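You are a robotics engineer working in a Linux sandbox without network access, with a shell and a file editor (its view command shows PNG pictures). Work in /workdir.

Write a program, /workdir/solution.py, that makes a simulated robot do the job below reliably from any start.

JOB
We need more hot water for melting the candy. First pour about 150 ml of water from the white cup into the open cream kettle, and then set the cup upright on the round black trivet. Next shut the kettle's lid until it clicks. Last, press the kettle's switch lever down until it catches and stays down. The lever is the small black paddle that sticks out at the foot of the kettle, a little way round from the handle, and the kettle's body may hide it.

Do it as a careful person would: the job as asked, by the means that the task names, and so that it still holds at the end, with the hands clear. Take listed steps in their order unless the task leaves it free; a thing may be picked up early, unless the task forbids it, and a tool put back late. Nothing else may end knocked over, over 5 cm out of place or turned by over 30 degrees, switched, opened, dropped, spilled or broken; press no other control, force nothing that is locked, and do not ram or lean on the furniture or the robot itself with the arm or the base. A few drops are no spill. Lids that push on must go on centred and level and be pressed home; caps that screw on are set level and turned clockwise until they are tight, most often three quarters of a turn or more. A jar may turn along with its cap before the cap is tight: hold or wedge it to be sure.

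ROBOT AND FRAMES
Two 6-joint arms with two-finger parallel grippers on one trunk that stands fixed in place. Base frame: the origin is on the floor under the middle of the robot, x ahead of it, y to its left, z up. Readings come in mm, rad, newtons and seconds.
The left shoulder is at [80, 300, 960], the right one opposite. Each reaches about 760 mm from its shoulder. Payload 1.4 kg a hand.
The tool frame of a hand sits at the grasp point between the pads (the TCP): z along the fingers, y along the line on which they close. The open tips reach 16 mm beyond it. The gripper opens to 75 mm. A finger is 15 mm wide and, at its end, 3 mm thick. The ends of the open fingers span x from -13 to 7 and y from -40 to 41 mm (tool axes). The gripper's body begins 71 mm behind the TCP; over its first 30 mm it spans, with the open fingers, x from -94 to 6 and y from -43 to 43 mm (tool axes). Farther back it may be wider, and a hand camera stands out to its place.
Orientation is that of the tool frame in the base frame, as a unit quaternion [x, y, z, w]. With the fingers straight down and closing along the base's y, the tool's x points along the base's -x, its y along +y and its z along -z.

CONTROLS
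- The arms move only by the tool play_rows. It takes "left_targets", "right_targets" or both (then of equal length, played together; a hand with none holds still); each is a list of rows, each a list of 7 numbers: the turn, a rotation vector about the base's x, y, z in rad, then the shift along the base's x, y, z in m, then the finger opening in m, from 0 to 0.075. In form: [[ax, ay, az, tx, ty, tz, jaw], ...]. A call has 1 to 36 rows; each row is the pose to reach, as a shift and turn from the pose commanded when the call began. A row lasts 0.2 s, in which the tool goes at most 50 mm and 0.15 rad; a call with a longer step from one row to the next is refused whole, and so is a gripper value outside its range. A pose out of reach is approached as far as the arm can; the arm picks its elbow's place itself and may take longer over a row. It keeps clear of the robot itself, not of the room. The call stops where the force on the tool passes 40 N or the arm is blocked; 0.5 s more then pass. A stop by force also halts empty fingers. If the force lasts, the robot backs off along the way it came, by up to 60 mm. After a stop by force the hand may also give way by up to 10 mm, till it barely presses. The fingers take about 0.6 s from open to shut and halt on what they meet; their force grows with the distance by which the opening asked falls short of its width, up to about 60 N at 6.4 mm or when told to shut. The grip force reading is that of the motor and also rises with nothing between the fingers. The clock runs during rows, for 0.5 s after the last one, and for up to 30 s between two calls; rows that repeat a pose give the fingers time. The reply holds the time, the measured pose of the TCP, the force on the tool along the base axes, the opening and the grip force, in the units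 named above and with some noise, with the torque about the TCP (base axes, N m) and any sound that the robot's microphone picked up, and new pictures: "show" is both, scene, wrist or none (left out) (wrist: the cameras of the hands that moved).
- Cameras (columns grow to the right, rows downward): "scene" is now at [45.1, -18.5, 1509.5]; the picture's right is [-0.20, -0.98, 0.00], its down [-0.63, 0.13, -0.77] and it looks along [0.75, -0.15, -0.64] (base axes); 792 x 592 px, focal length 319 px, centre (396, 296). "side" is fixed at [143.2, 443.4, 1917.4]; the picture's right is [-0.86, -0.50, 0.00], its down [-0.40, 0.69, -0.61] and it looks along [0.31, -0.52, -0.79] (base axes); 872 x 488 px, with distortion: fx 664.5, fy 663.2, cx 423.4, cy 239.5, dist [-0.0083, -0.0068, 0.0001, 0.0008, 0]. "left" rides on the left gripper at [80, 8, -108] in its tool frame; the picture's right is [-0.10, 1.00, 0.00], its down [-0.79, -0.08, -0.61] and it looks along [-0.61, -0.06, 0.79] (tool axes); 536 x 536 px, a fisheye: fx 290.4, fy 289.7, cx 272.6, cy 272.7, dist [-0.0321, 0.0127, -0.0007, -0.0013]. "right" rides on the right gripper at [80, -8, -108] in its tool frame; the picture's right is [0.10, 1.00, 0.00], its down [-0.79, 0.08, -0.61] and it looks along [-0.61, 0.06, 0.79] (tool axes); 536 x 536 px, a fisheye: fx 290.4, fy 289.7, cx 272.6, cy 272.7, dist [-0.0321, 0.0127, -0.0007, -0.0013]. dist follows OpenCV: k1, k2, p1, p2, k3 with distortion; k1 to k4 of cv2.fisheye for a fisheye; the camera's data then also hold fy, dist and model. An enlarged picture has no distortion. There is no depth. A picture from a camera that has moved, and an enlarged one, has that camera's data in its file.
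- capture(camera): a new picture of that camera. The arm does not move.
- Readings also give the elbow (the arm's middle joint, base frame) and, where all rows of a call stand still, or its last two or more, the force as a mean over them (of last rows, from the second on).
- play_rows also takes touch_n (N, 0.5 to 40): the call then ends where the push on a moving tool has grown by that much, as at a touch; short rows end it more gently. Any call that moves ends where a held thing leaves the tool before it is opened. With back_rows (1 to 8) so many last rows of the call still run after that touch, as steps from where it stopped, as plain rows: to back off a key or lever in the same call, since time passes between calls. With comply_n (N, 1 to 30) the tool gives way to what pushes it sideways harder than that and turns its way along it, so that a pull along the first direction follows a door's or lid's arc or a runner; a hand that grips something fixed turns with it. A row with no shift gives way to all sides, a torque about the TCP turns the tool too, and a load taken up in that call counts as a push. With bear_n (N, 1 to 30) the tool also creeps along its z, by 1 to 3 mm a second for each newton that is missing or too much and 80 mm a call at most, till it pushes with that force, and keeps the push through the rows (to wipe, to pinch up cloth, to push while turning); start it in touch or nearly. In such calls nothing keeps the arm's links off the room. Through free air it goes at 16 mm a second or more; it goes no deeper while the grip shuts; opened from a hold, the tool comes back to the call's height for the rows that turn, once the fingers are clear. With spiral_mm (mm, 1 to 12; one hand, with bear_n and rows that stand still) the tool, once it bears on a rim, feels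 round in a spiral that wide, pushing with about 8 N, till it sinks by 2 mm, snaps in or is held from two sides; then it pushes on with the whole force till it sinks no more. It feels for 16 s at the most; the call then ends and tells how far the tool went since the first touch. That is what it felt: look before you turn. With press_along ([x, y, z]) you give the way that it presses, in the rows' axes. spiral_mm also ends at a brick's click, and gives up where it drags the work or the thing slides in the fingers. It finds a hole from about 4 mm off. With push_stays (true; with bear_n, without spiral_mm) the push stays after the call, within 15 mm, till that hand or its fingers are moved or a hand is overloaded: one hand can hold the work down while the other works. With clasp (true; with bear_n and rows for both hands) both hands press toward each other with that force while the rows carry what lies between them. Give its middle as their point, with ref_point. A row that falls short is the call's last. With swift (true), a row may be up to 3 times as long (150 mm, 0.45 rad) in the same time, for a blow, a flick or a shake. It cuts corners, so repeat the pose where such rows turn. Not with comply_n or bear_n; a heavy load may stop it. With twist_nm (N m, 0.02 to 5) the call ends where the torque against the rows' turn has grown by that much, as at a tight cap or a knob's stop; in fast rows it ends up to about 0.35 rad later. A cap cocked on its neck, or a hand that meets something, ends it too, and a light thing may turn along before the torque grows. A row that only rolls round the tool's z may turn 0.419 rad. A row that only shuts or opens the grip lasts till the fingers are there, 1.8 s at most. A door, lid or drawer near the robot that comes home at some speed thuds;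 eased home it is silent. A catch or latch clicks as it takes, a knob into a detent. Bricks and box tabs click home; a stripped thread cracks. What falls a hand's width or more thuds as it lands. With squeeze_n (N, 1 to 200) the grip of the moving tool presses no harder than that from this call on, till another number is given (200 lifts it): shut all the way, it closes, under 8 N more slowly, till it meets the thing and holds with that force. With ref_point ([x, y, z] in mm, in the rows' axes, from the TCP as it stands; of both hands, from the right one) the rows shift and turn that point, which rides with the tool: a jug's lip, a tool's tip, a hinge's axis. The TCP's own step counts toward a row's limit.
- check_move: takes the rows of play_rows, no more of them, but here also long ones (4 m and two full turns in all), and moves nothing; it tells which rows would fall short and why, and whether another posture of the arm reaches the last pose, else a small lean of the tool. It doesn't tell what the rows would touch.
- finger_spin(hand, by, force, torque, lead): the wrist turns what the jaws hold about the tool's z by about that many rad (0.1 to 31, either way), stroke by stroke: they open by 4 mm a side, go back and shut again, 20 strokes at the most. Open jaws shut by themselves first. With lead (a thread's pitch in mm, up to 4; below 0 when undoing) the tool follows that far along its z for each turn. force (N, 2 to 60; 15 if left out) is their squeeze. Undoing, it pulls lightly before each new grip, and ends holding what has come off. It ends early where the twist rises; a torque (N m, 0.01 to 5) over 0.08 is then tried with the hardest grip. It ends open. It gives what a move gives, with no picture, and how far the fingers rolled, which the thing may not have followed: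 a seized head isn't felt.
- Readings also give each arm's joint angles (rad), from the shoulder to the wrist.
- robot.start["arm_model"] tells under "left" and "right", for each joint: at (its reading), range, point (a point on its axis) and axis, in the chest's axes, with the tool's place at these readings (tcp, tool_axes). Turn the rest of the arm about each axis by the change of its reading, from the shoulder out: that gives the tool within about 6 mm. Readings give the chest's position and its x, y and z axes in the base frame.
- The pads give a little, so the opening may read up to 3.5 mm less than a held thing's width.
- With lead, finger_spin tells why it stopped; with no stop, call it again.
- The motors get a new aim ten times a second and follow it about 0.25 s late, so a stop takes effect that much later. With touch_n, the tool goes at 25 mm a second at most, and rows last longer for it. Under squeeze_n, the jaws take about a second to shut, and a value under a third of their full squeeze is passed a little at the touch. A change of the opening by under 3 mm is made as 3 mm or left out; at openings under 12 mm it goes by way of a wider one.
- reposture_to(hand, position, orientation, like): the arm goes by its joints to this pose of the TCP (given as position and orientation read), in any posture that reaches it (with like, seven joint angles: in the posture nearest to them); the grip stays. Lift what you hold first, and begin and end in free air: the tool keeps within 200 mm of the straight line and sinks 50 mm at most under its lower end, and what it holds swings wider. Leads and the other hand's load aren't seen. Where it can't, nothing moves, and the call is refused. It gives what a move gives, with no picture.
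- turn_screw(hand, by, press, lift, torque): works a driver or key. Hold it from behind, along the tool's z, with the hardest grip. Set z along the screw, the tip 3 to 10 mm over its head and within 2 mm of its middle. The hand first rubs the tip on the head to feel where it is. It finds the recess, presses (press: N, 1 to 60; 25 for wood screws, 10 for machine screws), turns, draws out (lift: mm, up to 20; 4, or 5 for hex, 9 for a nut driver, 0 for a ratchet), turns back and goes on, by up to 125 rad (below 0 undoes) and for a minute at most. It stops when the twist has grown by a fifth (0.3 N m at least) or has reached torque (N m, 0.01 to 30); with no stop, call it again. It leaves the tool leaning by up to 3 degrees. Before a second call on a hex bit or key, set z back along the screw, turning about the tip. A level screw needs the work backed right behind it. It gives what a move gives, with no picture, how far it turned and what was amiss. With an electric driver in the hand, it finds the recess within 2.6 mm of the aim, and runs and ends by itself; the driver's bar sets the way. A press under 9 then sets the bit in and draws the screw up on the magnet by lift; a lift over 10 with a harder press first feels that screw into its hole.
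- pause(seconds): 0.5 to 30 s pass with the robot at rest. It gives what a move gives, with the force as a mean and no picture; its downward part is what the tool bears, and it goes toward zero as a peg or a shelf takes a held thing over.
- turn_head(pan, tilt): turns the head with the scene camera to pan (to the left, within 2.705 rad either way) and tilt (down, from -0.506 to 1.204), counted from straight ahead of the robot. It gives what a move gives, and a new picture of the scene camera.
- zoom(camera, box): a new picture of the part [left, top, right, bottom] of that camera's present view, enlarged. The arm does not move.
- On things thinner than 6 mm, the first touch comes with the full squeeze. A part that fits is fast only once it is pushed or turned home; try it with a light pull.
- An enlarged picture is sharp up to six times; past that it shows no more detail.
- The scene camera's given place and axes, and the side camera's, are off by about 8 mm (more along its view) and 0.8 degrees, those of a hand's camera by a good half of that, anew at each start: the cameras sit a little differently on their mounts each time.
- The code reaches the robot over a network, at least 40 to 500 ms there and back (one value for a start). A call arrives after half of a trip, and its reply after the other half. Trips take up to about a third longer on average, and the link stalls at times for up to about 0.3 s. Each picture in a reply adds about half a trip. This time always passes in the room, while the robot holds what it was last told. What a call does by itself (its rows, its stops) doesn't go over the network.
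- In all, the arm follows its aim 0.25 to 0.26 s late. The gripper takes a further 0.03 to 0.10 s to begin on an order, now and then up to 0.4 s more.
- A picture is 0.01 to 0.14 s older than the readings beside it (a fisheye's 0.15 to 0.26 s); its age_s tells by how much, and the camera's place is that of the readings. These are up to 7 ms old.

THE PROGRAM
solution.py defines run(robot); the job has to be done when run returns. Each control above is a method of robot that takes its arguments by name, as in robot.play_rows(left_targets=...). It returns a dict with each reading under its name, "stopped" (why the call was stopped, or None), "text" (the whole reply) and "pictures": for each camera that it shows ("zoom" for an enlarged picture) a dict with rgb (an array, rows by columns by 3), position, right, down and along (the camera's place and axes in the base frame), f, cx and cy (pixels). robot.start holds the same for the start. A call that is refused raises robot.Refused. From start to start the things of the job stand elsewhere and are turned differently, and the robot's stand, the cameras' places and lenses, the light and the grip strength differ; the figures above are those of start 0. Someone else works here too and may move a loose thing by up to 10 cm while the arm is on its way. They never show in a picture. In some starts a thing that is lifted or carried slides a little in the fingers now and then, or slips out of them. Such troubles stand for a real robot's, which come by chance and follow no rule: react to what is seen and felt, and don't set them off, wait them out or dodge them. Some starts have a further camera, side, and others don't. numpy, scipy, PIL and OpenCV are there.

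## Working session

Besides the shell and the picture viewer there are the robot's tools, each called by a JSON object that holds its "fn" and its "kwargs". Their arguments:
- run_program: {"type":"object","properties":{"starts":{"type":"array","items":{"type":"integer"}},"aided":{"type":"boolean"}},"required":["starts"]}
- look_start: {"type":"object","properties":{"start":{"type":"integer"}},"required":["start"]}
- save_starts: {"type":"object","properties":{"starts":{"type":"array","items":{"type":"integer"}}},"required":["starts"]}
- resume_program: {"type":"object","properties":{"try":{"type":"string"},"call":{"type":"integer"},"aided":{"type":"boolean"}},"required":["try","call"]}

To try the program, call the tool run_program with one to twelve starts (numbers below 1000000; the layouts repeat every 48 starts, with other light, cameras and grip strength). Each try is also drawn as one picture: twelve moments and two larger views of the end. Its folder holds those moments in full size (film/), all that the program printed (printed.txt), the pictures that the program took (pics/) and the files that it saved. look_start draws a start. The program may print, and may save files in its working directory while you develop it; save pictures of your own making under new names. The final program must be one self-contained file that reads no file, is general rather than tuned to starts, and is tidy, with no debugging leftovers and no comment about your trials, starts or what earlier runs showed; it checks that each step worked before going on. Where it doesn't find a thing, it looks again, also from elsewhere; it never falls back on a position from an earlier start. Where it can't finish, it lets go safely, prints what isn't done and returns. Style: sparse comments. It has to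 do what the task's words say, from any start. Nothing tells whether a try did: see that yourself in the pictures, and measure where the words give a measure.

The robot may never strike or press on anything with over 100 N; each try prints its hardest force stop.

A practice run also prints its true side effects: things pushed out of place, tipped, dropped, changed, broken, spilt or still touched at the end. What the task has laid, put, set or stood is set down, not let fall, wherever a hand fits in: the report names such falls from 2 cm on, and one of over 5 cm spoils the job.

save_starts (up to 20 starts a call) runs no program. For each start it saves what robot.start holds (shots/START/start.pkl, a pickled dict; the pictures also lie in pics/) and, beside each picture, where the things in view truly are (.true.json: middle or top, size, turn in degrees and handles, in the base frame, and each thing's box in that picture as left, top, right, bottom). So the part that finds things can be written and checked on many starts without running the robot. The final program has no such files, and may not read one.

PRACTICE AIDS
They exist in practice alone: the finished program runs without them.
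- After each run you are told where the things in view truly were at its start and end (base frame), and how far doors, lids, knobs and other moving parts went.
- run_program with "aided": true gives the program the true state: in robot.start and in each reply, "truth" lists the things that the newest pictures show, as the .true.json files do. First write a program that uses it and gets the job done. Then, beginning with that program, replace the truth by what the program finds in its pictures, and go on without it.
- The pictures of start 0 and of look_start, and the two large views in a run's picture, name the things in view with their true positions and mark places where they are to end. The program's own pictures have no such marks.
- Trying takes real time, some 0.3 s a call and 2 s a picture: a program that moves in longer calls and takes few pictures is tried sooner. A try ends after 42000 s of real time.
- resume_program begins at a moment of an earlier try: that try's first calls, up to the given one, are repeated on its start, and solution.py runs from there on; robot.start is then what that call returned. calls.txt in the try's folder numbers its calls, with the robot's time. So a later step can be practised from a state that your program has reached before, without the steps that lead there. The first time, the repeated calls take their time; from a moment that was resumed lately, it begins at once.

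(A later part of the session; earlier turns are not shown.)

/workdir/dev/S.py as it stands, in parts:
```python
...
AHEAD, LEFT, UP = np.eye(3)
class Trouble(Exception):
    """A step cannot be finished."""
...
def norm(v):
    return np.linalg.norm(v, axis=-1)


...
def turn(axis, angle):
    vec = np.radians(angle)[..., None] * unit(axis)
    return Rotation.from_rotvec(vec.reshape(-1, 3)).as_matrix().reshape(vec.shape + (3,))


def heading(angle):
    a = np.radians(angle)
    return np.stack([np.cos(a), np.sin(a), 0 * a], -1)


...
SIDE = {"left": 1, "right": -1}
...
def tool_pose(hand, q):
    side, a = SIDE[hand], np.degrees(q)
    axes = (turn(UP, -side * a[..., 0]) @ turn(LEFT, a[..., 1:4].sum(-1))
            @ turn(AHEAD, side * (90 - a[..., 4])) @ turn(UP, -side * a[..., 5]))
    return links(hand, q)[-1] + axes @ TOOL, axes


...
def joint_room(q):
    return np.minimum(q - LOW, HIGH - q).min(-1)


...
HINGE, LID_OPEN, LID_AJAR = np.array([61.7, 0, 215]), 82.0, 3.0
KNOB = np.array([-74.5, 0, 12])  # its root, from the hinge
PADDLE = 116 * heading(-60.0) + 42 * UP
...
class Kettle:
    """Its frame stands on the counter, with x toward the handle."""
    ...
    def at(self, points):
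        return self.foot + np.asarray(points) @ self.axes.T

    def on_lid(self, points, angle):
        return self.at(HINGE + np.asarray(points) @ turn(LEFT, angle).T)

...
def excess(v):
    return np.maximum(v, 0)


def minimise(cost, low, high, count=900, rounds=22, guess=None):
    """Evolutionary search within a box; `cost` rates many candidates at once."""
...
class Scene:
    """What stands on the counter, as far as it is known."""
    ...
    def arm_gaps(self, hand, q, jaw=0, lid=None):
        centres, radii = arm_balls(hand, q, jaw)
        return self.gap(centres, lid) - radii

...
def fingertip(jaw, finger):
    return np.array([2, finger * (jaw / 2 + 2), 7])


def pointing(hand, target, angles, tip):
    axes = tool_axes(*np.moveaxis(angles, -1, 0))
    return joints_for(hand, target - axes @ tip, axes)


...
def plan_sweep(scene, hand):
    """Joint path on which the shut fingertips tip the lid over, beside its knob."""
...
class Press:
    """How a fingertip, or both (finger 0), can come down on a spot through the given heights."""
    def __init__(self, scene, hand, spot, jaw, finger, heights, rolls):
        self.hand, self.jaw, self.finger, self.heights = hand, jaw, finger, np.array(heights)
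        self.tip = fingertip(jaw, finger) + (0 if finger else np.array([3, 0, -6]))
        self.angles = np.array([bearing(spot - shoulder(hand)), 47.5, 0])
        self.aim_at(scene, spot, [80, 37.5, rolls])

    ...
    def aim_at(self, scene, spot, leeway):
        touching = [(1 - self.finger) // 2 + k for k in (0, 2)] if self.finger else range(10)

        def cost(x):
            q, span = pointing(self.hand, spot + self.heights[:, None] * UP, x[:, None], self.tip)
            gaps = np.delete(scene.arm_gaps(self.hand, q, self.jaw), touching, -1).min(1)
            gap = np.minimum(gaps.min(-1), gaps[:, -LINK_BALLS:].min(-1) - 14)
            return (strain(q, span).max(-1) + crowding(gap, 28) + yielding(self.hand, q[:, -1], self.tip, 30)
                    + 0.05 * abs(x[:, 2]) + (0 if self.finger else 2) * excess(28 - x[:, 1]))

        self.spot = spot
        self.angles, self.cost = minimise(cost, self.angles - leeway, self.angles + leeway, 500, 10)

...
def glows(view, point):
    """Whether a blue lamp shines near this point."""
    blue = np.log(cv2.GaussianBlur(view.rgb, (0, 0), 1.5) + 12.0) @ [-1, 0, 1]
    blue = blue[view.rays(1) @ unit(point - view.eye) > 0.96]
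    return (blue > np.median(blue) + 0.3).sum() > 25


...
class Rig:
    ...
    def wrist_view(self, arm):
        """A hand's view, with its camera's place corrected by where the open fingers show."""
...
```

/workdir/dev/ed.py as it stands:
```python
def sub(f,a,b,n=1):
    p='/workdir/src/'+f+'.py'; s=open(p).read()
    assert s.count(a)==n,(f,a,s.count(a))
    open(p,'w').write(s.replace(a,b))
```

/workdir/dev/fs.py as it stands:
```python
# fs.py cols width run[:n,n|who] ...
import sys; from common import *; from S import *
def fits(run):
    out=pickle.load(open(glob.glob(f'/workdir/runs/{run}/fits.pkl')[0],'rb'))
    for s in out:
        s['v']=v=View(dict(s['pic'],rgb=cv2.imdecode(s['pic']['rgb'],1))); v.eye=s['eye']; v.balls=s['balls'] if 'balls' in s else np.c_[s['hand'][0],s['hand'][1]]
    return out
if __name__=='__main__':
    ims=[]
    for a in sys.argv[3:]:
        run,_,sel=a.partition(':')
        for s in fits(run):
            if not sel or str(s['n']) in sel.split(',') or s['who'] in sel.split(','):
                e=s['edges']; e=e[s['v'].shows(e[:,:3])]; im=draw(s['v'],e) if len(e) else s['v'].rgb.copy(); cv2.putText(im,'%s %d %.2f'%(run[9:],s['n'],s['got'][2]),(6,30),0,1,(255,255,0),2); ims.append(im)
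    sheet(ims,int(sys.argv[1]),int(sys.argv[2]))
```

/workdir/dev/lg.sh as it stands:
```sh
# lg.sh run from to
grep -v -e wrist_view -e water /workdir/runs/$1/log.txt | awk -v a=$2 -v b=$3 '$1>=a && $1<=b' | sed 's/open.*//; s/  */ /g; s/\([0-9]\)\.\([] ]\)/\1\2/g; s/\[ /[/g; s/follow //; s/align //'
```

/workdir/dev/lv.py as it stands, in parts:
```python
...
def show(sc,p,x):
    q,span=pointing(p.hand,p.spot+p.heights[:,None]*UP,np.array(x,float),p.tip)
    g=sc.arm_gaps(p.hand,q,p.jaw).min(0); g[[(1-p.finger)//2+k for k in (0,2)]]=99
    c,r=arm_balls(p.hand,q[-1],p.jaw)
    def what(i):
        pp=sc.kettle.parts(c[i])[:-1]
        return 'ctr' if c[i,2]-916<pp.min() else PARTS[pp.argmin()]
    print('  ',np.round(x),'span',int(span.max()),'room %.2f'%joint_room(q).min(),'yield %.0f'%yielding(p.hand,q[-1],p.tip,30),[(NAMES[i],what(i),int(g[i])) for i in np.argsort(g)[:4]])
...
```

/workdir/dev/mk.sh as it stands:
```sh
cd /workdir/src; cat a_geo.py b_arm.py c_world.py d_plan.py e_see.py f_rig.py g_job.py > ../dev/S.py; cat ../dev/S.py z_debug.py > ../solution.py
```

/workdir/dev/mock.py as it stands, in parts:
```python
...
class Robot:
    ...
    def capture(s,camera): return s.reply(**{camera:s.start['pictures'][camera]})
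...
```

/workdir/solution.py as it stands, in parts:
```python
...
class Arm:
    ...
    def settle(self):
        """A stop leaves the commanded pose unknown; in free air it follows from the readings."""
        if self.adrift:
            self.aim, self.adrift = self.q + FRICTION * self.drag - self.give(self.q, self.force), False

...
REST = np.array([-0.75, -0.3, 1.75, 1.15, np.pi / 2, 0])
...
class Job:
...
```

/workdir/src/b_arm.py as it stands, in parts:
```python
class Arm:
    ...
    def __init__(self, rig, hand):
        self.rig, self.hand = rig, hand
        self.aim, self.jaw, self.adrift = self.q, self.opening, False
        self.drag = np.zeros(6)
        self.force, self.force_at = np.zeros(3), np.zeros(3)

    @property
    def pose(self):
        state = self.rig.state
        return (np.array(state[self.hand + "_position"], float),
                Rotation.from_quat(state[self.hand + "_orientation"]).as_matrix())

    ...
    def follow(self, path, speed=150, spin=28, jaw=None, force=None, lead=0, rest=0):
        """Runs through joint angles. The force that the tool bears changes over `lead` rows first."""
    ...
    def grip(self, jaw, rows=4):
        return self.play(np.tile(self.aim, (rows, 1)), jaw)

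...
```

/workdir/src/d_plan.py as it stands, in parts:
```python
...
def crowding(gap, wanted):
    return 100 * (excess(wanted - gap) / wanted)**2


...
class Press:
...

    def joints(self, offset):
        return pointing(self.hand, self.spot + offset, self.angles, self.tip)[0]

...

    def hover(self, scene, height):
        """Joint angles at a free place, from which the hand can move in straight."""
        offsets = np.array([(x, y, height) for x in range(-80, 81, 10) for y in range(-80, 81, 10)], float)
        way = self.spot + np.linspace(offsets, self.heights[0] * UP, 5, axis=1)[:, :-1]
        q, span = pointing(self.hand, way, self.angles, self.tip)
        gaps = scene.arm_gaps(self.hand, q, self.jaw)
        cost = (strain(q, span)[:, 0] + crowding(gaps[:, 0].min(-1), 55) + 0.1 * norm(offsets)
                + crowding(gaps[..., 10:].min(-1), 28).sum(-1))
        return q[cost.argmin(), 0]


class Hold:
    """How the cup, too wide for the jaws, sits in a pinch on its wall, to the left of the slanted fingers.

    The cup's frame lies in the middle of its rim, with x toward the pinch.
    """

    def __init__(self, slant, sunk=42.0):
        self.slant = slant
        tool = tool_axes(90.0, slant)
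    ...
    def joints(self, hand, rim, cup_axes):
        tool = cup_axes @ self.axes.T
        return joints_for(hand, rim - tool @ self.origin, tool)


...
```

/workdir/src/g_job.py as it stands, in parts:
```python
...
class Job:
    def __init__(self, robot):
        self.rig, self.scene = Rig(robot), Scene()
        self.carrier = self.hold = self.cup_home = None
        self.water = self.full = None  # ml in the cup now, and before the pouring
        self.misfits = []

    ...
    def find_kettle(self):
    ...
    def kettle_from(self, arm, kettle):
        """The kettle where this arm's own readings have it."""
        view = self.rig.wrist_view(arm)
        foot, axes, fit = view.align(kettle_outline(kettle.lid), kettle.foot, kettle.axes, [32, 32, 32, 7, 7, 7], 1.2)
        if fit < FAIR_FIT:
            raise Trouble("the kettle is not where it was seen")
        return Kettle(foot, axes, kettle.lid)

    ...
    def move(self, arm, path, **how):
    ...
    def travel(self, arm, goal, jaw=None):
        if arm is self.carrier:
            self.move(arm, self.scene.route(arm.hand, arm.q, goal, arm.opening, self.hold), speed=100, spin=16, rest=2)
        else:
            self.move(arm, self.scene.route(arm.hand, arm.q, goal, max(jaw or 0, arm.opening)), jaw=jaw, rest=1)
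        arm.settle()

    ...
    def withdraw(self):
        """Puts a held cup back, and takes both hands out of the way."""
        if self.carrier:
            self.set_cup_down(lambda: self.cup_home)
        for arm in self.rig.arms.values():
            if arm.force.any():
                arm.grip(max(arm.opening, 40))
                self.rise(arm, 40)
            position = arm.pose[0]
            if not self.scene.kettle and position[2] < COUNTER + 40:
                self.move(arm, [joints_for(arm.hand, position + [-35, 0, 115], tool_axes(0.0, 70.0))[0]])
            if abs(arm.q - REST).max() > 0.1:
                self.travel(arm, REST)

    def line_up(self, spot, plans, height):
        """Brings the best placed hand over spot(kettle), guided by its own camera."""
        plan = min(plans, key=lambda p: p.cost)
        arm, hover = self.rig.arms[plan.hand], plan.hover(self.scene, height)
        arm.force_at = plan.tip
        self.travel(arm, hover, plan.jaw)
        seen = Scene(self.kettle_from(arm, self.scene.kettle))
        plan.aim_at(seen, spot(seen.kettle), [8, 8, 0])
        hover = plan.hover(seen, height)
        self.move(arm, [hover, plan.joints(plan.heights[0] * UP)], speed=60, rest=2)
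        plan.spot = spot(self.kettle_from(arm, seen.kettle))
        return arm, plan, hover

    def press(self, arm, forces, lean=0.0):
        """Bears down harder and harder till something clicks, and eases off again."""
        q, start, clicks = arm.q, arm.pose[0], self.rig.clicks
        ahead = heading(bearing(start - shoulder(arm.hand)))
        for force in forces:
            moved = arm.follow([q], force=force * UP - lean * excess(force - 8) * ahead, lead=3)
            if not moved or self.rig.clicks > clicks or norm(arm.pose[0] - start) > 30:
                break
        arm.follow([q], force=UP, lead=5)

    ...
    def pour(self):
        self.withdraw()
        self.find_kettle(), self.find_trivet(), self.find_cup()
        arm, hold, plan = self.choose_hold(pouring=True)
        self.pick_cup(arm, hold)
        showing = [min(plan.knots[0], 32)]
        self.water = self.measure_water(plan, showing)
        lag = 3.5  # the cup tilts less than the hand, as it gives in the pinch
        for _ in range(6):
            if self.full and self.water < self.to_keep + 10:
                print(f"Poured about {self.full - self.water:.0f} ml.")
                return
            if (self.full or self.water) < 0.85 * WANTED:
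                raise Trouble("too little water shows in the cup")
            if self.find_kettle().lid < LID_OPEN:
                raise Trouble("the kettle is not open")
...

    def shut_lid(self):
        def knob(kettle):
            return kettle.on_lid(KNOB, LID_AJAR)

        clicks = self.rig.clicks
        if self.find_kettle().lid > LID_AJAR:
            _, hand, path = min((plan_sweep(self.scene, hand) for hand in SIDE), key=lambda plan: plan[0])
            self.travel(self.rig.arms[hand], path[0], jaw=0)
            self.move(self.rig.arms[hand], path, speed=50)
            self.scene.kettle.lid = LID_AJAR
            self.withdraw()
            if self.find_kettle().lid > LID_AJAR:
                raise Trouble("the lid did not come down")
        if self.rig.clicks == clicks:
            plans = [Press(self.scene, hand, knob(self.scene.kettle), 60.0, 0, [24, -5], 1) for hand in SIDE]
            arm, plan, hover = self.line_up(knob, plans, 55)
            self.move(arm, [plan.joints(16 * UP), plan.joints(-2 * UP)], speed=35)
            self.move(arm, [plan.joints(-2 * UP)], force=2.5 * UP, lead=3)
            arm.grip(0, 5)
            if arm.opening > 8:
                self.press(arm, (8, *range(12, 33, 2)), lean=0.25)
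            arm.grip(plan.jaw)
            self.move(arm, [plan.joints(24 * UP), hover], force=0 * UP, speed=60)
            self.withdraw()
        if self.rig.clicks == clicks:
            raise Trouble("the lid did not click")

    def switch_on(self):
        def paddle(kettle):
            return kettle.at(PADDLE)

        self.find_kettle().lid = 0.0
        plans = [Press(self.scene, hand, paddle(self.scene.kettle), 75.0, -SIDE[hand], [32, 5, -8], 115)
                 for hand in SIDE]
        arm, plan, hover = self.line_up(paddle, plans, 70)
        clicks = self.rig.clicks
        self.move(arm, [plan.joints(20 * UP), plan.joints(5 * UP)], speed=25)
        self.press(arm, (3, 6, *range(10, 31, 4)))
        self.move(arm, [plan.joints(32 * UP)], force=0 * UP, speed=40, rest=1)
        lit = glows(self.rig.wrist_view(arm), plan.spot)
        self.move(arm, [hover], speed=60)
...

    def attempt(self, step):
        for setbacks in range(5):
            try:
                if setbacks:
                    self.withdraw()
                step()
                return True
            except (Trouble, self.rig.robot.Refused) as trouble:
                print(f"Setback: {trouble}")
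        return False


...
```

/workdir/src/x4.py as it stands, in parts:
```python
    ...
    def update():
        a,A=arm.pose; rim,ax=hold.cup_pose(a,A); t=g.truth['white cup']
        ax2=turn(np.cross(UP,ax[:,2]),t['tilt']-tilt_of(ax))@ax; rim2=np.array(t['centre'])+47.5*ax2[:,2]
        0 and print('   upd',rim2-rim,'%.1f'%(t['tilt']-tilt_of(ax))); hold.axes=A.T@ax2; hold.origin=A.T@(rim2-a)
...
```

```bash
cd /workdir/dev && cat > lv2.py <<'E'
from lv import *
from multiprocessing import Pool
import io,contextlib
def job(a):
  x,y=a; f=io.StringIO()
  with contextlib.redirect_stdout(f):
    k=Kettle(np.array([x,y,910.]),turn(UP,110.),0.); sc=Scene(k); print((x,y))
    for finger,jaw,lo,hi in [(-1,75,-115,20),(-1,75,20,115),(1,75,-115,0),(1,40,-115,0),(1,0,-115,0)]:
        p=Press.__new__(Press); p.hand='left'; p.jaw=float(jaw); p.finger=finger; p.heights=np.array([30,5,-8]); p.tip=fingertip(p.jaw,finger)
        p.spot=k.at(117*heading(-60.)+2*heading(30.)+42*UP)
        def cost(x):
            q,span=pointing('left',p.spot+p.heights[:,None]*UP,x[:,None],p.tip)
            g=sc.arm_gaps('left',q,p.jaw); g[...,-8:]-=8
            gap=np.delete(g,[(1-finger)//2+k for k in (0,2)],-1).min((1,2))
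            return -gap+5*excess(span.max(-1)-505)+1000*excess(.2-joint_room(q)).max(-1)
        a,c=minimise(cost,[-100,0,lo],[40,80,hi],900,20)
        print(finger,jaw,int(-c),end=''); show(sc,p,a)
  return f.getvalue()
with Pool(2) as P: print(*P.map(job,[(561,50),(611,0),(611,100),(611,200),(661,50),(661,150)]),sep='')
E
OMP_NUM_THREADS=1 python3 lv2.py | sed "s/['()]//g"
```

```text
561, 50
-1 75 21   [-43.  39.   0.] span 504 room 0.63 yield 8 [f0, ctr, 21, f13, body, 21, cam, ctr, 21, f9, body, 24]
-1 75 23   [-72.  22.  39.] span 504 room 0.49 yield 7 [f17, body, 23, cam, ctr, 23, f5, ctr, 26, body, handle, 30]
1 75 18   [-70.  15. -81.] span 504 room 0.41 yield 7 [cam, handle, 18, f10, ctr, 18, f1, body, 18, f8, ctr, 19]
1 40 21   [-68.  18. -78.] span 504 room 0.45 yield 7 [f4, ctr, 21, f1, body, 21, cam, handle, 21, f8, ctr, 21]
1 0 22   [-66.  23. -77.] span 504 room 0.54 yield 7 [f1, base, 22, cam, handle, 22, body, ctr, 22, f4, ctr, 23]
611, 0
-1 75 9   [-29.  31.  10.] span 504 room 0.62 yield 10 [cam, ctr, 9, f13, body, 9, f17, body, 9, f15, body, 11]
-1 75 16   [-63.  17.  42.] span 504 room 0.62 yield 10 [cam, ctr, 16, f17, body, 16, body, handle, 17, f5, ctr, 24]
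1 75 13   [-63.   9. -73.] span 504 room 0.54 yield 9 [f1, body, 13, f10, ctr, 13, cam, handle, 13, f8, ctr, 15]
1 40 15   [-62.  11. -69.] span 504 room 0.56 yield 9 [cam, ctr, 15, f10, ctr, 16, f8, ctr, 17, f1, body, 18]
1 0 12   [-58.  16. -72.] span 504 room 0.63 yield 9 [cam, ctr, 12, body, ctr, 13, f4, ctr, 20, f8, ctr, 21]
611, 100
-1 75 10   [-34.  32.  10.] span 504 room 0.63 yield 9 [cam, ctr, 10, f17, body, 10, f13, body, 12, f15, body, 13]
-1 75 16   [-63.  17.  43.] span 504 room 0.49 yield 8 [f17, body, 16, cam, ctr, 16, body, handle, 16, f5, ctr, 24]
1 75 12   [-62.   8. -72.] span 504 room 0.38 yield 7 [cam, handle, 12, f10, ctr, 12, f1, body, 12, f8, ctr, 15]
1 40 14   [-61.  10. -70.] span 504 room 0.40 yield 7 [f10, ctr, 14, cam, ctr, 14, f8, ctr, 16, f4, ctr, 18]
1 0 11   [-40.  32. -30.] span 504 room 0.62 yield 9 [cam, ctr, 11, wr, handle, 20, stalk, handle, 20, f1, base, 20]
611, 200
-1 75 6   [-35.  29.  13.] span 504 room 0.62 yield 8 [cam, ctr, 6, f17, body, 6, f15, body, 10, f13, body, 11]
-1 75 11   [-57.  15.  42.] span 504 room 0.40 yield 8 [body, handle, 11, cam, ctr, 11, f17, body, 11, f15, body, 20]
1 75 9   [-59.   5. -69.] span 504 room 0.25 yield 7 [cam, ctr, 9, f10, ctr, 9, f1, body, 9, f8, ctr, 13]
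1 40 9   [-58.   5. -73.] span 504 room 0.28 yield 7 [cam, ctr, 9, f10, ctr, 9, f8, ctr, 12, body, ctr, 13]
1 0 7   [-38.  30. -33.] span 504 room 0.63 yield 8 [cam, ctr, 7, stalk, handle, 14, wr, handle, 15, f1, base, 20]
661, 50
-1 75 -4   [-23.  23.  17.] span 504 room 0.62 yield 12 [f17, body, -4, cam, ctr, -4, f15, body, 0, f13, body, 1]
-1 75 4   [-51.  12.  42.] span 504 room 0.62 yield 11 [cam, ctr, 4, body, handle, 4, f17, body, 4, f15, body, 14]
1 75 5   [-45.   1. -66.] span 484 room 0.78 yield 11 [cam, ctr, 5, stalk, handle, 5, f10, ctr, 5, f1, body, 7]
1 40 4   [-43.   1. -76.] span 483 room 0.76 yield 11 [cam, ctr, 4, stalk, handle, 4, f10, ctr, 4, body, ctr, 6]
1 0 3   [-40.  11. -74.] span 491 room 0.83 yield 11 [body, ctr, 3, cam, ctr, 3, stalk, handle, 3, body, ctr, 12]
661, 150
-1 75 -2   [-23.  24.  16.] span 504 room 0.63 yield 11 [cam, ctr, -2, f17, body, -2, f15, body, 1, f13, body, 1]
-1 75 3   [-49.  12.  42.] span 504 room 0.60 yield 10 [cam, ctr, 3, body, handle, 3, f17, body, 3, f15, body, 12]
1 75 5   [-45.   1. -66.] span 489 room 0.61 yield 10 [stalk, handle, 5, cam, ctr, 5, f10, ctr, 5, f1, body, 7]
1 40 4   [-43.   1. -76.] span 490 room 0.64 yield 9 [cam, ctr, 4, stalk, handle, 4, f10, ctr, 4, body, ctr, 6]
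1 0 3   [-40.  11. -74.] span 498 room 0.71 yield 10 [cam, ctr, 3, stalk, handle, 3, body, ctr, 3, body, ctr, 12]
```

```bash
cd /workdir/dev && sed -i 's/\[30,5,-8\]/[28,14,1]/; s/(1,40,-115,0),(1,0,-115,0)/(1,25,-115,0),(1,0,-115,-50),(1,0,-50,0)/; s/(561,50),(611,0),(611,100),(611,200),(661,50),(661,150)/(561,50),(611,0),(611,200),(661,50)/' lv2.py; OMP_NUM_THREADS=1 python3 lv2.py | sed "s/['()]//g"
```

```text
561, 50
-1 75 25   [-45.  38.  -4.] span 504 room 0.63 yield 8 [f13, body, 25, cam, ctr, 25, f0, ctr, 25, f9, body, 27]
-1 75 25   [-72.  21.  37.] span 504 room 0.47 yield 7 [f17, body, 25, cam, ctr, 25, f15, body, 34, body, handle, 34]
1 75 23   [-72.  13. -84.] span 504 room 0.35 yield 7 [f10, ctr, 23, cam, handle, 23, f1, body, 24, f8, ctr, 25]
1 25 27   [-71.  15. -82.] span 504 room 0.38 yield 7 [f10, ctr, 27, cam, handle, 27, f1, body, 27, f8, ctr, 27]
1 0 27   [-68.  20. -76.] span 504 room 0.48 yield 7 [f1, base, 27, cam, handle, 27, body, ctr, 27, f4, ctr, 31]
1 0 25   [-58.  28. -50.] span 490 room 0.73 yield 8 [f1, base, 25, cam, ctr, 25, f3, base, 30, f5, body, 34]
611, 0
-1 75 14   [-24.  36. -14.] span 504 room 0.63 yield 10 [f11, body, 14, cam, ctr, 14, f0, ctr, 14, f9, body, 17]
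-1 75 19   [-63.  16.  39.] span 504 room 0.63 yield 9 [cam, ctr, 19, f17, body, 19, body, handle, 21, f15, body, 27]
1 75 18   [-65.   6. -75.] span 504 room 0.48 yield 8 [f10, ctr, 18, cam, handle, 18, f1, body, 18, f8, ctr, 21]
1 25 19   [-64.   8. -75.] span 504 room 0.51 yield 8 [body, ctr, 19, cam, ctr, 19, f10, ctr, 20, f8, ctr, 23]
1 0 17   [-60.  14. -72.] span 504 room 0.61 yield 9 [cam, ctr, 17, body, ctr, 17, body, ctr, 27, f1, base, 27]
1 0 15   [-39.  31. -26.] span 504 room 0.62 yield 10 [cam, ctr, 15, stalk, handle, 21, body, handle, 22, wr, handle, 23]
611, 200
-1 75 11   [-26.  35. -16.] span 504 room 0.62 yield 9 [cam, ctr, 11, f0, ctr, 11, f11, body, 16, f2, ctr, 17]
-1 75 14   [-58.  14.  39.] span 504 room 0.39 yield 8 [body, handle, 14, cam, ctr, 14, f17, body, 14, f15, body, 23]
1 75 13   [-61.   1. -69.] span 499 room 0.20 yield 6 [cam, ctr, 13, f10, ctr, 13, f1, body, 13, f3, body, 18]
1 25 12   [-58.   4. -76.] span 504 room 0.25 yield 7 [cam, ctr, 12, body, ctr, 12, f10, ctr, 15, body, ctr, 19]
1 0 9   [-54.   9. -74.] span 504 room 0.35 yield 7 [cam, ctr, 9, body, ctr, 9, body, ctr, 18, f10, ctr, 22]
1 0 12   [-40.  29. -32.] span 504 room 0.62 yield 8 [cam, ctr, 12, stalk, handle, 19, wr, handle, 20, body, handle, 23]
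661, 50
-1 75 1   [-22.  23.  13.] span 504 room 0.62 yield 12 [cam, ctr, 1, f17, body, 2, f13, body, 3, f15, body, 4]
-1 75 7   [-50.  12.  39.] span 504 room 0.62 yield 11 [body, handle, 7, cam, ctr, 7, f17, body, 7, f15, body, 16]
1 75 7   [-54.   0. -65.] span 504 room 0.60 yield 10 [cam, ctr, 7, f1, body, 7, f3, body, 11, f10, ctr, 14]
1 25 5   [-51.   1. -76.] span 504 room 0.62 yield 10 [cam, ctr, 5, body, ctr, 8, f10, ctr, 12, body, ctr, 16]
1 0 5   [-40.   7. -75.] span 483 room 0.84 yield 11 [stalk, handle, 5, cam, ctr, 5, body, ctr, 5, body, ctr, 13]
1 0 4   [-37.  20. -50.] span 504 room 0.62 yield 11 [cam, ctr, 4, stalk, handle, 5, stalk, handle, 16, body, handle, 22]
```

```bash
cd /workdir/dev && cat > t8.py <<'E'
import sys; from fs import *
for run in sys.argv[1:]:
    F=[s for s in fits(run) if s['who']=='kettle_from' and min(norm(s['pose'][h][0]-s['eye']) for h in SIDE)<200 and s['eye'][2]<1100]
    K=[Kettle(*s['got'][:2]) for s in F]
    print(run,*['%d: pad %s hdl %s'%(s['n'],np.round(b.at(PADDLE)-a.at(PADDLE)),np.round(b.at([130,0,170])-a.at([130,0,170]))) for s,t,a,b in zip(F[1:],F,K,K[1:]) if s['n']-t['n']<4][:3])
E
python3 t8.py 019_start2 020_start{0,1,8,10,27} 023_start1{0,5} 024_start{1,13,27}; sh lg.sh 024_start13 70 90;  sh lg.sh 024_start27 100 114
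```

```text
019_start2 62: pad [-4.  4.  0.] hdl [-6. -5.  0.]
020_start0 70: pad [-8.  3. -6.] hdl [-8. -5. -4.]
020_start1 69: pad [-2.  2.  4.] hdl [-5. -3.  3.]
020_start8 66: pad [ 4. -5.  2.] hdl [  1. -12.   1.]
020_start10 70: pad [-4.  4.  2.] hdl [ -7. -10.   2.]
020_start27 82: pad [1. 1. 2.] hdl [-3. -5. -0.]
023_start10 69: pad [ 9. -6.  0.] hdl [ 4.  4. -7.] 83: pad [ 7. -8.  2.] hdl [  1. -11.  -3.] 99: pad [ 3. -5.  3.] hdl [-3. -8. -2.]
023_start15 106: pad [ 6. -6.  0.] hdl [  2. -11.  -3.]
024_start1 76: pad [ 4. -3.  3.] hdl [ 2.  4. -1.]
024_start13 77: pad [-6. -2.  1.] hdl [ -8. -12.   2.]
024_start27 105: pad [-0.  6.  0.] hdl [-5. -6. -1.]
 71 left shut_lid [566 103 1192] err [2 -1 0] F [0 0 0] [9 -4 6] o 59.8
 72 left travel [251 478 1076] err [-2 -2 3] F [0 0 0] [-1 -0 -2] o 59.8
 73 find_kettle 0.87 [627 93 907] d [2 1 -3] tilt 0.0>0.0 yaw 108 
 73 press plan left 57 [-59 14 43]
 73 press plan right 1631 [22 12 90]
 74 left travel [696 275 1056] err [0 1 4] F [0 0 0] [-1 0 0] o 74.8
 75 kettle_from 0.81 [610 98 906] d [-16 5 -4] tilt 0.0>0.8 yaw 109 
 75 press plan left 45 [-64 15 43]
 76 left line_up [712 197 1009] err [0 -0 1] F [0 0 0] [0 1 0] o 74.8
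 77 kettle_from 0.83 [608 93 905] d [-1 -5 -1] tilt 0.8>1.6 yaw 112 
 78 left switch_on [707 195 985] err [2 -0 3] F [0 0 0] [8 2 2] o 74.8
 79 left press [707 195 984] err [0 0 -1] F [0 0 3] [6 1 3] o 74.5
 80 left press [707 195 982] err [-0 0 -3] F [0 0 6] [-7 -2 3] o 74.3
 81 !! None heard: click
 81 left press [706 198 972] err [-1 3 -14] F [0 0 10] [-8 -1 6] o 74.3
 82 left press [706 196 976] err [-1 1 -9] F [0 0 1] [6 1 -1] o 74.8
 83 left switch_on [704 194 1008] err [-2 -1 -1] F [0 0 0] [6 0 -1] o 74.8
 85 left switch_on [672 278 1043] err [0 1 -3] F [0 0 0] [-2 -1 -2] o 74.8
 86 left travel [251 480 1074] err [-2 -0 1] F [0 0 0] [1 -0 0] o 74.8
100 left travel [252 478 1074] err [-1 -2 1] F [0 0 0] [-1 1 -1] o 59.9
101 find_kettle 0.87 [659 46 909] d [1 1 -1] tilt 0.0>0.0 yaw 107 
101 press plan left 116 [-53 10 43]
101 press plan right 1670 [18 12 90]
102 left travel [739 229 1054] err [1 1 3] F [0 0 0] [-8 0 -1] o 74.9
103 kettle_from 0.80 [654 48 913] d [-5 2 3] tilt 0.0>0.9 yaw 108 
103 press plan left 102 [-56 10 43]
104 left line_up [753 150 1017] err [-0 -2 2] F [0 0 0] [-17 1 -2] o 74.9
105 kettle_from 0.85 [659 52 907] d [5 4 -6] tilt 0.9>2.1 yaw 111 
106 left switch_on [753 157 988] err [1 -1 -0] F [0 0 0] [-8 0 -0] o 74.8
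107 left press [753 158 986] err [-0 0 -2] F [0 0 3] [4 0 4] o 74.8
108 left press [753 158 985] err [-1 1 -3] F [0 0 6] [1 -1 4] o 74.6
109 !! None heard: click
109 left press [752 159 972] err [-1 2 -15] F [0 0 10] [-12 -0 8] o 74.4
110 left press [752 156 978] err [-1 -1 -10] F [0 0 1] [1 0 -1] o 74.8
111 left switch_on [753 159 1016] err [1 1 1] F [0 0 0] [10 -1 0] o 74.9
113 left switch_on [734 232 1047] err [1 1 -5] F [0 0 0] [7 -1 1] o 74.9
114 left travel [254 479 1075] err [1 -1 2] F [0 0 0] [2 1 2] o 74.9
```

```bash
cd /workdir/dev && python3 - <<'E'
from ed import sub
s=open('/workdir/src/d_plan.py').read()
a=s.index('    def hover(self, scene, height):'); b=s.index('class Hold:')
s=s[:a]+'''    def way_out(self, scene):
        """The turn of the joints that leads from over the spot to free air."""
        def cost(x):
            q = self.joints(self.heights[0]) + t[:, None] * x[:, None]
            gap = scene.arm_gaps(self.hand, q, self.jaw).min(-1)
            position, axes = tool_pose(self.hand, q[:, -1])
            height = (position + axes @ self.tip - self.spot)[:, 2]
            return (crowding(gap, 22 + 30 * t**2).sum(-1) + excess(60 - height) + 40 * norm(x)**2
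                    + 500 * excess(0.15 - joint_room(q[:, -1])) + 500 * excess(0.5 - q[:, -1, 2]))

        t = np.linspace(0, 1, 11)[1:]
        return minimise(cost, [-0.4] * 6, [0.4] * 6, 400, 12)[0]


'''+s[b:]
open('/workdir/src/d_plan.py','w').write(s)
sub('d_plan','''    def joints(self, offset):
        return pointing(self.hand, self.spot + offset, self.angles, self.tip)[0]''','''    def joints(self, height):
        return pointing(self.hand, self.spot + height * UP, self.angles, self.tip)[0]''')
E
sh mk.sh; cat > lv3.py <<'E'
from lv import *
from multiprocessing import Pool
import io,contextlib
def job(a):
  x,y=a; f=io.StringIO()
  with contextlib.redirect_stdout(f):
    k=Kettle(np.array([x,y,910.]),turn(UP,110.),0.); sc=Scene(k); print((x,y))
    for p in [Press(sc,'left',k.at(PADDLE),75.,fi,[30,14,0],115) for fi in (-1,1)]+[min((Press(sc,h,k.on_lid(KNOB,3.),60.,0,[24,-5],1) for h in SIDE),key=lambda p:p.cost)]:
        w=p.way_out(sc); q=p.joints(p.heights[0])+np.linspace(0,1,9)[:,None]*w
        print(' ',p.hand[0],p.finger,int(p.cost),np.round(p.angles),np.round(100*w),np.round(tool_pose(p.hand,q[-1])[0]-tool_pose(p.hand,q[0])[0]),np.round(sc.arm_gaps(p.hand,q,p.jaw).min(-1)))
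  return f.getvalue()
with Pool(2) as P: print(*P.map(job,[(561,50),(561,150),(611,0),(611,200),(661,50)]),sep='')
E
OMP_NUM_THREADS=1 python3 lv3.py | sed "s/['()]//g; s/\.//g; s/  */ /g"
```

```text
561, 50
 l -1 14 [-69 19 38] [-10 -1 -7 -2 2 -0] [23 61 35] [23 25 28 31 34 38 43 47 52]
 l 1 19 [-70 10 -81] [-7 -5 -2 -2 0 -2] [ 9 38 35] [21 25 29 32 36 40 44 48 52]
 l 0 22 [-27 25 1] [ 1 -5 -5 -2 -1 -0] [-10 -2 50] [19 23 27 31 36 41 47 53 59]
561, 150
 l -1 17 [-39 37 -4] [-5 -5 -2 -1 1 -0] [ 5 30 37] [25 29 32 36 39 43 47 50 54]
 l 1 35 [-68 10 -77] [-9 -4 -2 -1 -2 2] [-0 51 30] [18 23 28 34 39 44 49 55 60]
 l 0 9 [-20 28 1] [ 1 -5 -5 -3 -2 1] [-10 -5 53] [19 23 27 31 37 42 48 54 61]
611, 0
 l -1 32 [-62 14 42] [ -9 5 -13 -9 12 0] [48 74 36] [16 21 26 32 38 45 52 60 67]
 l 1 66 [-63 10 -71] [-24 -5 -1 1 -5 0] [ 22 147 33] [11 24 38 53 68 72 76 80 84]
 r 0 54 [27 17 1] [-1 -4 -4 -2 -0 1] [-5 -9 45] [19 23 27 31 36 40 45 51 56]
611, 200
 l -1 48 [-57 13 40] [-17 7 -16 -16 18 0] [ 30 145 37] [13 20 25 33 42 52 63 75 88]
 l 1 96 [-47 10 -64] [-40 -24 28 30 -32 5] [-129 162 34] [ 2 20 27 36 42 49 60 74 78]
 l 0 21 [-11 25 1] [ 2 -5 -4 -2 -0 -0] [-11 -8 50] [19 23 26 30 35 41 46 52 58]
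661, 50
 l -1 83 [-52 11 40] [-33 4 -10 -9 14 2] [ 27 258 33] [ 7 21 36 48 51 55 59 62 66]
 l 1 113 [-47 10 -65] [-40 -26 24 36 -40 -2] [-89 206 49] [ 2 16 41 60 73 79 86 92 100]
 l 0 88 [-24 11 1] [ 1 -6 -1 -0 -0 0] [-16 -1 43] [20 24 27 31 35 39 44 49 53]
```

```bash
cd /workdir/dev && python3 - <<'E'
from ed import sub
sub('d_plan','''            return (crowding(gap, 22 + 30 * t**2).sum(-1) + excess(60 - height) + 40 * norm(x)**2
                    + 500 * excess(0.15 - joint_room(q[:, -1])) + 500 * excess(0.5 - q[:, -1, 2]))

        t = np.linspace(0, 1, 11)[1:]
''','''            return (3 * crowding(gap.min(-1), 25) + crowding(gap, 30).mean(-1) + 3 * crowding(gap[:, -1], 55)
                    + excess(60 - height) + 150 * norm(x)**2
                    + 500 * excess(np.maximum(0.15 - joint_room(q[:, -1]), 0.5 - q[:, -1, 2])))

        t = np.linspace(0, 1, 12)**1.5
''')
sub('d_plan','''47.5, 0])
        self.aim_at(scene, spot, [80, 37.5, rolls])''','''42, 0])
        self.aim_at(scene, spot, [80, 42, rolls])''')
sub('d_plan','self.angles + leeway, 500, 10)','self.angles + leeway, 900, 14)')
s=open('/workdir/src/g_job.py').read()
a=s.index('    def line_up(self'); b=s.index('    def press(self')
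s=s[:a]+'''    def creep(self, arm, goal):
        """Moves in short steps, and stops where something holds the hand back."""
        start = arm.q
        steps = int(norm(tool_pose(arm.hand, goal)[0] - arm.pose[0]) / 18) + 1
        for q in np.linspace(start, goal, steps + 1)[1:]:
            if not arm.follow([q], speed=45) or norm(tool_pose(arm.hand, q)[0] - arm.pose[0]) > 13:
                return False
        return True

    def line_up(self, spot, plans):
        """Brings the best placed hand over spot(kettle), guided by its own camera. Returns arm, plan and way out."""
        plan = min(plans, key=lambda p: p.cost + 40 * self.tried.count((p.hand, p.finger)))
        self.tried.append((plan.hand, plan.finger))
        arm, kettle, way = self.rig.arms[plan.hand], self.scene.kettle, plan.way_out(self.scene)
        arm.force_at, self.retreat = plan.tip, []
        self.travel(arm, plan.joints(plan.heights[0]) + way, plan.jaw)
        for share in (0.45, 0):
            kettle = self.kettle_from(arm, kettle)
            plan.aim_at(Scene(kettle), spot(kettle), [5, 5, 0])
            self.retreat.insert(0, (arm, arm.q))
            if not self.creep(arm, plan.joints(plan.heights[0]) + share * way):
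                raise Trouble("the hand brushed the kettle")
        self.retreat.insert(0, (arm, arm.q))
        plan.spot = spot(self.kettle_from(arm, kettle))
        return arm, plan

'''+s[b:]
a=s.index('    def shut_lid(self'); b=s.index('    def attempt(self')
s=s[:a]+'''    def shut_lid(self):
        def knob(kettle):
            return kettle.on_lid(KNOB, LID_AJAR)

        clicks = self.rig.clicks
        if self.find_kettle().lid > LID_AJAR:
            _, hand, path = min((plan_sweep(self.scene, hand) for hand in SIDE), key=lambda plan: plan[0])
            self.travel(self.rig.arms[hand], path[0], jaw=0)
            self.move(self.rig.arms[hand], path, speed=50)
            self.scene.kettle.lid = LID_AJAR
            self.withdraw()
            if self.find_kettle().lid > LID_AJAR:
                raise Trouble("the lid did not come down")
        if self.rig.clicks == clicks:
            arm, plan = self.line_up(knob, [Press(self.scene, hand, knob(self.scene.kettle), 60.0, 0, [24, -5], 1)
                                            for hand in SIDE])
            self.move(arm, [plan.joints(16), plan.joints(-2)], speed=35)
            self.move(arm, [plan.joints(-2)], force=2.5 * UP, lead=3)
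            arm.grip(0, 5)
            if arm.opening > 8:
                self.press(arm, (8, *range(12, 33, 2)), lean=0.25)
            arm.grip(plan.jaw)
            self.withdraw()
        if self.rig.clicks == clicks:
            raise Trouble("the lid did not click")

    def switch_on(self):
        def paddle(kettle):
            return kettle.at(PADDLE)

        self.find_kettle().lid = 0.0
        arm, plan = self.line_up(paddle, [Press(self.scene, hand, paddle(self.scene.kettle), 75.0, finger,
                                                [30, 14, 0], 115) for hand in SIDE for finger in (-1, 1)])
        clicks = self.rig.clicks
        if self.creep(arm, plan.joints(20)) and self.creep(arm, plan.joints(5)):
            self.press(arm, (3, 6, *range(10, 31, 4)))
        arm.follow([plan.joints(30)], force=0 * UP, speed=40, rest=1)
        lit = glows(self.rig.wrist_view(arm), plan.spot)
        self.withdraw()
        if not lit and self.rig.clicks == clicks:
            raise Trouble("the lever did not catch")

'''+s[b:]
open('/workdir/src/g_job.py','w').write(s)
sub('g_job','''        arm.force_at, self.retreat = plan.tip, []
''','''        arm.force_at = plan.tip
''')
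sub('g_job','self.retreat.insert(0, (arm, arm.q))','arm.trail.append(arm.q)',2)
sub('g_job','''            if arm.force.any():
                arm.grip(max(arm.opening, 40))
''','''            if arm.trail:
                trail, arm.trail = arm.trail, []
                self.move(arm, trail[::-1], force=0 * UP, speed=60)
            if arm.force.any():
                arm.grip(max(arm.opening, 40))
''')
sub('b_arm','''        self.drag = np.zeros(6)
''','''        self.drag = np.zeros(6)
        self.trail = []  # the way by which it has entered a tight place
''')
sub('g_job','self.misfits = []','self.tried = []  # hands with their holds or pressing fingers, so that a new attempt may differ')
sub('g_job','self.misfits','self.tried',2)
sub('g_job',"lag = 3.5  # the cup tilts less than the hand, as it gives in the pinch","lag = 1.5  # the last of the water needs some more tilt")
E
sh mk.sh; OMP_NUM_THREADS=1 python3 lv3.py | sed "s/['()]//g; s/\.//g; s/  */ /g";  (python3 mock.py 1 27 & python3 mock.py 10 8; wait)
```

```text
561, 50
 l -1 14 [-69 19 39] [-10 -1 -6 -4 3 -0] [26 64 35] [23 25 28 31 35 40 44 49 54]
 l 1 18 [-69 10 -80] [-7 -4 -3 0 -0 -1] [ 9 42 32] [21 25 29 34 38 42 46 51 55]
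 l 0 22 [-28 25 1] [ 1 -6 -5 -3 -0 1] [-12 -1 58] [19 23 28 33 39 46 52 59 66]
561, 150
 l -1 17 [-39 37 -7] [-6 -4 -2 -1 2 -0] [ 5 40 32] [26 30 35 39 44 49 53 57 58]
 l 1 23 [-67 7 -77] [-8 -4 -3 -2 -2 -0] [ 0 45 33] [18 23 27 32 37 42 47 51 56]
 l 0 9 [-15 28 1] [ 1 -6 -5 -3 -0 1] [-10 -5 57] [19 23 27 33 38 45 51 58 64]
611, 0
 l -1 31 [-62 14 41] [-11 -1 -5 -3 4 -1] [29 78 33] [17 19 22 27 32 37 43 50 57]
 l 1 39 [-64 2 -71] [-11 -4 -3 -0 -3 -2] [13 66 32] [14 20 26 32 39 46 53 60 67]
 r 0 54 [27 17 1] [-1 -4 -5 -3 -0 -1] [-4 -9 53] [19 24 28 33 39 44 50 56 63]
611, 200
 l -1 48 [-57 13 40] [-12 2 -9 -11 10 -1] [20 99 36] [13 17 19 23 28 33 39 46 54]
 l 1 50 [-61 0 -69] [-13 -4 -3 0 -3 1] [-10 76 30] [12 19 26 34 42 50 58 64 67]
 l 0 21 [-11 25 1] [ 1 -5 -4 -3 -0 -0] [-10 -6 50] [19 23 26 31 36 41 46 52 58]
661, 50
 l -1 83 [-52 11 40] [-16 0 -6 -4 7 0] [ 25 124 32] [ 7 14 21 27 34 43 53 63 67]
 l 1 81 [-46 0 -64] [-15 -10 7 4 -18 2] [-21 82 31] [ 5 7 11 18 27 36 45 50 55]
 l 0 88 [-23 11 1] [ 1 -6 -4 -2 -1 -0] [-16 2 60] [20 25 31 37 43 47 49 52 55]

10 [611 200] Done. l30 l l gap53 cup22 off12 left43 t116
1 [561 150] Done. r35 l l gap48 cup15 off28 left43 t103
8 [611   0] Done. r35 r l gap56 cup15 off14 left42 t115
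27 [661  50] Done. r25 l l gap55 cup12 off31 left42 t114
```

```bash
cd /workdir/dev && cat mk.sh; cat > ../src/x5.py <<'E'

def _run(robot):
    robot.start.update(robot.capture(camera='scene'))
    job=Job(robot)
    for a in job.rig.arms.values(): a.adrift=True; a.follow([REST+0.05],rest=2); a.settle()
    job.scene.kettle=None
    job.tried=[('left',-FING)]*2
    print(job.attempt(job.switch_on))
E
sh mk.sh; (echo "FING=-1"; cat ../src/x5.py) >> ../solution.py
```

```text
cd /workdir/src; cat a_geo.py b_arm.py c_world.py d_plan.py e_see.py f_rig.py g_job.py > ../dev/S.py; cat ../dev/S.py z_debug.py > ../solution.py
```

{"fn": "resume_program", "kwargs": {"try": "024_start10", "call": 74}}

```text
start 10: the program ran to its end; ended at 452 s after 79 calls; force stops 0; side effects: none; picture: runs/025_start10/film.png
truly, at the start (base frame, mm): white cup middle [423.0, 59.0, 958.0], turned 104.0 degrees; kettle middle [600.0, 230.0, 1024.0], turned 110.0 degrees; trivet middle [464.0, -171.0, 919.0], turned 17.0 degrees; kettle lid middle [592.0, 250.0, 1182.0], turned to 82.0 degrees (shut 0.0, open 82.0); kettle switch middle [683.0, 285.0, 948.0], turned to 0.0 degrees (shut 0.0, open 14.0); oven temperature dial middle [365.0, 503.0, 816.0], turned to -0.0 degrees (shut 0.0, open 260.0); hob four zone key middle [472.0, 543.0, 916.0], slid to -0.0 (shut 0.0, open 2.0); kettle base middle [611.0, 200.0, 921.0], turned -71.0 degrees; hob three zone key middle [472.0, 583.0, 916.0], slid to -0.0 (shut 0.0, open 2.0); hob two zone key middle [472.0, 623.0, 916.0], slid to -0.0 (shut 0.0, open 2.0); hob one zone key middle [472.0, 663.0, 916.0], slid to -0.0 (shut 0.0, open 2.0); kitchen unit cupboard door middle [427.0, 95.0, 515.0], turned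 to 0.0 degrees (shut 0.0, open 94.0)
truly, at the end (base frame, mm): white cup middle [461.0, -174.0, 976.0], turned 74.0 degrees; kettle middle [600.0, 230.0, 1024.0], turned 110.0 degrees; trivet middle [464.0, -171.0, 919.0], turned 17.0 degrees; kettle lid middle [609.0, 203.0, 1125.0], turned to -0.0 degrees (shut 0.0, open 82.0); kettle switch middle [683.0, 285.0, 948.0], turned to 0.0 degrees (shut 0.0, open 14.0); hob four zone key middle [472.0, 543.0, 916.0], slid to -0.0 (shut 0.0, open 2.0); oven temperature dial middle [365.0, 503.0, 816.0], turned to -0.0 degrees (shut 0.0, open 260.0); hob three zone key middle [472.0, 583.0, 916.0], slid to -0.0 (shut 0.0, open 2.0); hob two zone key middle [472.0, 623.0, 916.0], slid to -0.0 (shut 0.0, open 2.0); hob one zone key middle [472.0, 663.0, 916.0], slid to -0.0 (shut 0.0, open 2.0); hob plus key middle [472.0, 723.0, 916.0], slid to -0.0 (shut 0.0, open 2.0)
truly, parts that move: kettle lid turns from 0 (shut) to 82 (open) degrees: 82 at the start, -0 to 82 on the way, -0 at the end; kettle switch turns from 0 (shut) to 14 (open) degrees: 0 at the start, 0 to 0 on the way, 0 at the end; oven temperature dial turns from 0 (shut) to 260 (open) degrees: -0 at the start, -0 to -0 on the way, -0 at the end; hob four zone key slides from 0 (shut) to 2 (open) mm: -0 at the start, -0 to -0 on the way, -0 at the end; hob three zone key slides from 0 (shut) to 2 (open) mm: -0 at the start, -0 to -0 on the way, -0 at the end; hob two zone key slides from 0 (shut) to 2 (open) mm: -0 at the start, -0 to -0 on the way, -0 at the end; hob one zone key slides from 0 (shut) to 2 (open) mm: -0 at the start, -0 to -0 on the way, -0 at the end; kitchen unit cupboard door turns from 0 (shut) to 94 (open) degrees: 0 at the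 start, 0 to 0 on the way, 0 at the end
Setback: the kettle is not where it was seen
Setback: the lever did not catch
Setback: the lever did not catch
Setback: the kettle is not where it was seen
Setback: the lever did not catch
False
low:find_kettle=0.68 low:kettle_from=0.56 UNLIT UNLIT low:kettle_from=0.54 UNLIT t452
```

```bash
cd /workdir/dev && sh lg.sh 025_start10 0 48 | grep -v "plan right"; python3 - <<'E'
from fs import *
print([s['n'] for s in fits('025_start10') if s['who']=='kettle_from'])
E
```

```text
 1 left _run [242 464 1037] err [-5 -1 -5] F [0 0 0] [0 -1 -0] o 60.3
 2 right _run [247 -465 1041] err [0 0 -2] F [0 0 0] [-0 -0 1] o 74.9
 4 find_kettle 0.68 [611 193 906] d [3 1 -4] tilt 0.0>0.0 yaw -4 
 4 press plan left 18 [24 11 78]
 4 press plan left 39 [43 5 -61]
 5 right travel [693 41 1053] err [-2 1 3] F [0 0 0] [-7 -4 -1] o 74.9
 6 kettle_from 0.56 [612 231 898] d [4 39 -12] tilt 0.0>2.2 yaw -2 
 7 right travel [253 -480 1076] err [-1 -0 3] F [0 0 0] [2 -1 3] o 74.9
 8 find_kettle 0.80 [614 195 903] d [6 3 -7] tilt 0.0>0.0 yaw -6 
 8 press plan left 18 [24 11 78]
 8 press plan left 39 [43 5 -61]
 9 left travel [641 59 1057] err [1 1 5] F [0 0 0] [-6 5 0] o 74.9
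 10 kettle_from 0.74 [617 205 904] d [9 13 -6] tilt 0.0>2.8 yaw -8 
 10 press plan left 22 [28 6 78]
 11 left creep [646 67 1050] err [2 0 5] F [0 0 0] [-1 -0 2] o 74.9
 12 left creep [649 75 1039] err [2 -1 4] F [0 0 0] [0 -0 2] o 74.9
 13 left creep [650 84 1026] err [1 -0 3] F [0 0 0] [1 -1 1] o 74.9
 14 kettle_from 0.83 [624 207 894] d [7 1 -9] tilt 2.8>3.7 yaw -10 
 14 press plan left 22 [23 11 78]
 15 left creep [659 93 1006] err [1 -1 -8] F [0 0 0] [-5 4 -1] o 74.9
 16 left creep [666 103 994] err [2 0 -8] F [0 0 0] [2 -2 -2] o 74.9
 17 kettle_from 0.79 [622 203 896] d [-2 -4 2] tilt 3.7>4.5 yaw -11 
 18 left creep [663 100 992] err [3 1 -2] F [0 0 0] [4 -1 -1] o 74.9
 19 left creep [662 100 984] err [2 1 5] F [0 0 0] [1 -1 2] o 74.9
 20 left press [661 99 964] err [-1 -0 -19] F [0 0 3] [1 -1 2] o 74.9
 21 left press [659 99 953] err [-3 -1 -30] F [0 0 6] [-12 9 3] o 74.9
 22 left press [664 98 972] err [1 -2 -11] F [0 0 1] [-0 -0 -2] o 74.9
 23 left switch_on [663 99 1004] err [2 0 -0] F [0 0 0] [1 -0 -2] o 74.9
 25 left withdraw [645 59 1058] err [4 -0 1] F [0 0 0] [-5 5 -3] o 74.9
 26 left travel [256 480 1078] err [2 -1 5] F [0 0 0] [2 0 1] o 74.9
 27 find_kettle 0.77 [614 194 904] d [6 2 -6] tilt 0.0>0.0 yaw -4 
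 27 press plan left 18 [24 11 78]
 27 press plan left 39 [43 5 -61]
 28 right travel [690 31 1067] err [-1 -1 3] F [0 0 0] [-7 -4 -1] o 74.9
 29 kettle_from 0.86 [585 188 959] d [-23 -4 49] tilt 0.0>4.5 yaw 6 
 30 right creep [685 42 1075] err [-1 -0 1] F [0 0 0] [-9 -4 -2] o 74.9
 31 right creep [680 53 1083] err [-0 -0 3] F [0 0 0] [1 -0 -0] o 74.9
 32 right creep [674 63 1089] err [-1 -1 2] F [0 0 0] [-10 -6 -2] o 74.9
 33 right creep [669 74 1096] err [0 -0 2] F [0 0 0] [-14 -9 -3] o 74.9
 34 kettle_from 0.70 [596 204 958] d [11 16 -1] tilt 4.5>2.9 yaw 11 
 35 right creep [670 88 1090] err [-0 -1 5] F [0 0 0] [-9 -5 -1] o 74.9
 36 right creep [669 103 1078] err [-1 -1 3] F [0 0 0] [-8 -6 -1] o 74.9
 37 right creep [668 117 1070] err [-1 -0 6] F [0 0 0] [-11 -7 -1] o 74.9
 38 kettle_from 0.72 [616 212 917] d [20 8 -41] tilt 2.9>3.8 yaw 10 
 39 right creep [673 120 1058] err [-1 0 3] F [0 0 0] [-13 -9 -1] o 74.9
 40 right creep [680 120 1045] err [0 -1 4] F [0 0 0] [-4 -2 1] o 74.9
 41 right creep [684 122 1033] err [-0 -1 6] F [0 0 0] [-0 -1 1] o 74.9
 42 right creep [688 123 1012] err [-1 -1 1] F [0 0 0] [-6 -3 1] o 74.9
 43 right creep [689 123 998] err [0 -1 2] F [0 0 0] [-1 -0 1] o 74.9
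 44 right press [686 119 958] err [-3 -4 -40] F [0 0 3] [-12 -7 2] o 74.9
 45 right press [688 122 972] err [-0 -1 -26] F [0 0 1] [3 -0 -2] o 74.9
 46 right switch_on [689 121 1025] err [2 -3 4] F [0 0 0] [-2 -1 -2] o 74.9
 48 right withdraw [691 31 1068] err [1 0 1] F [0 0 0] [8 4 2] o 74.9
[6, 10, 14, 17, 29, 34, 38, 52, 56, 60, 63]
```

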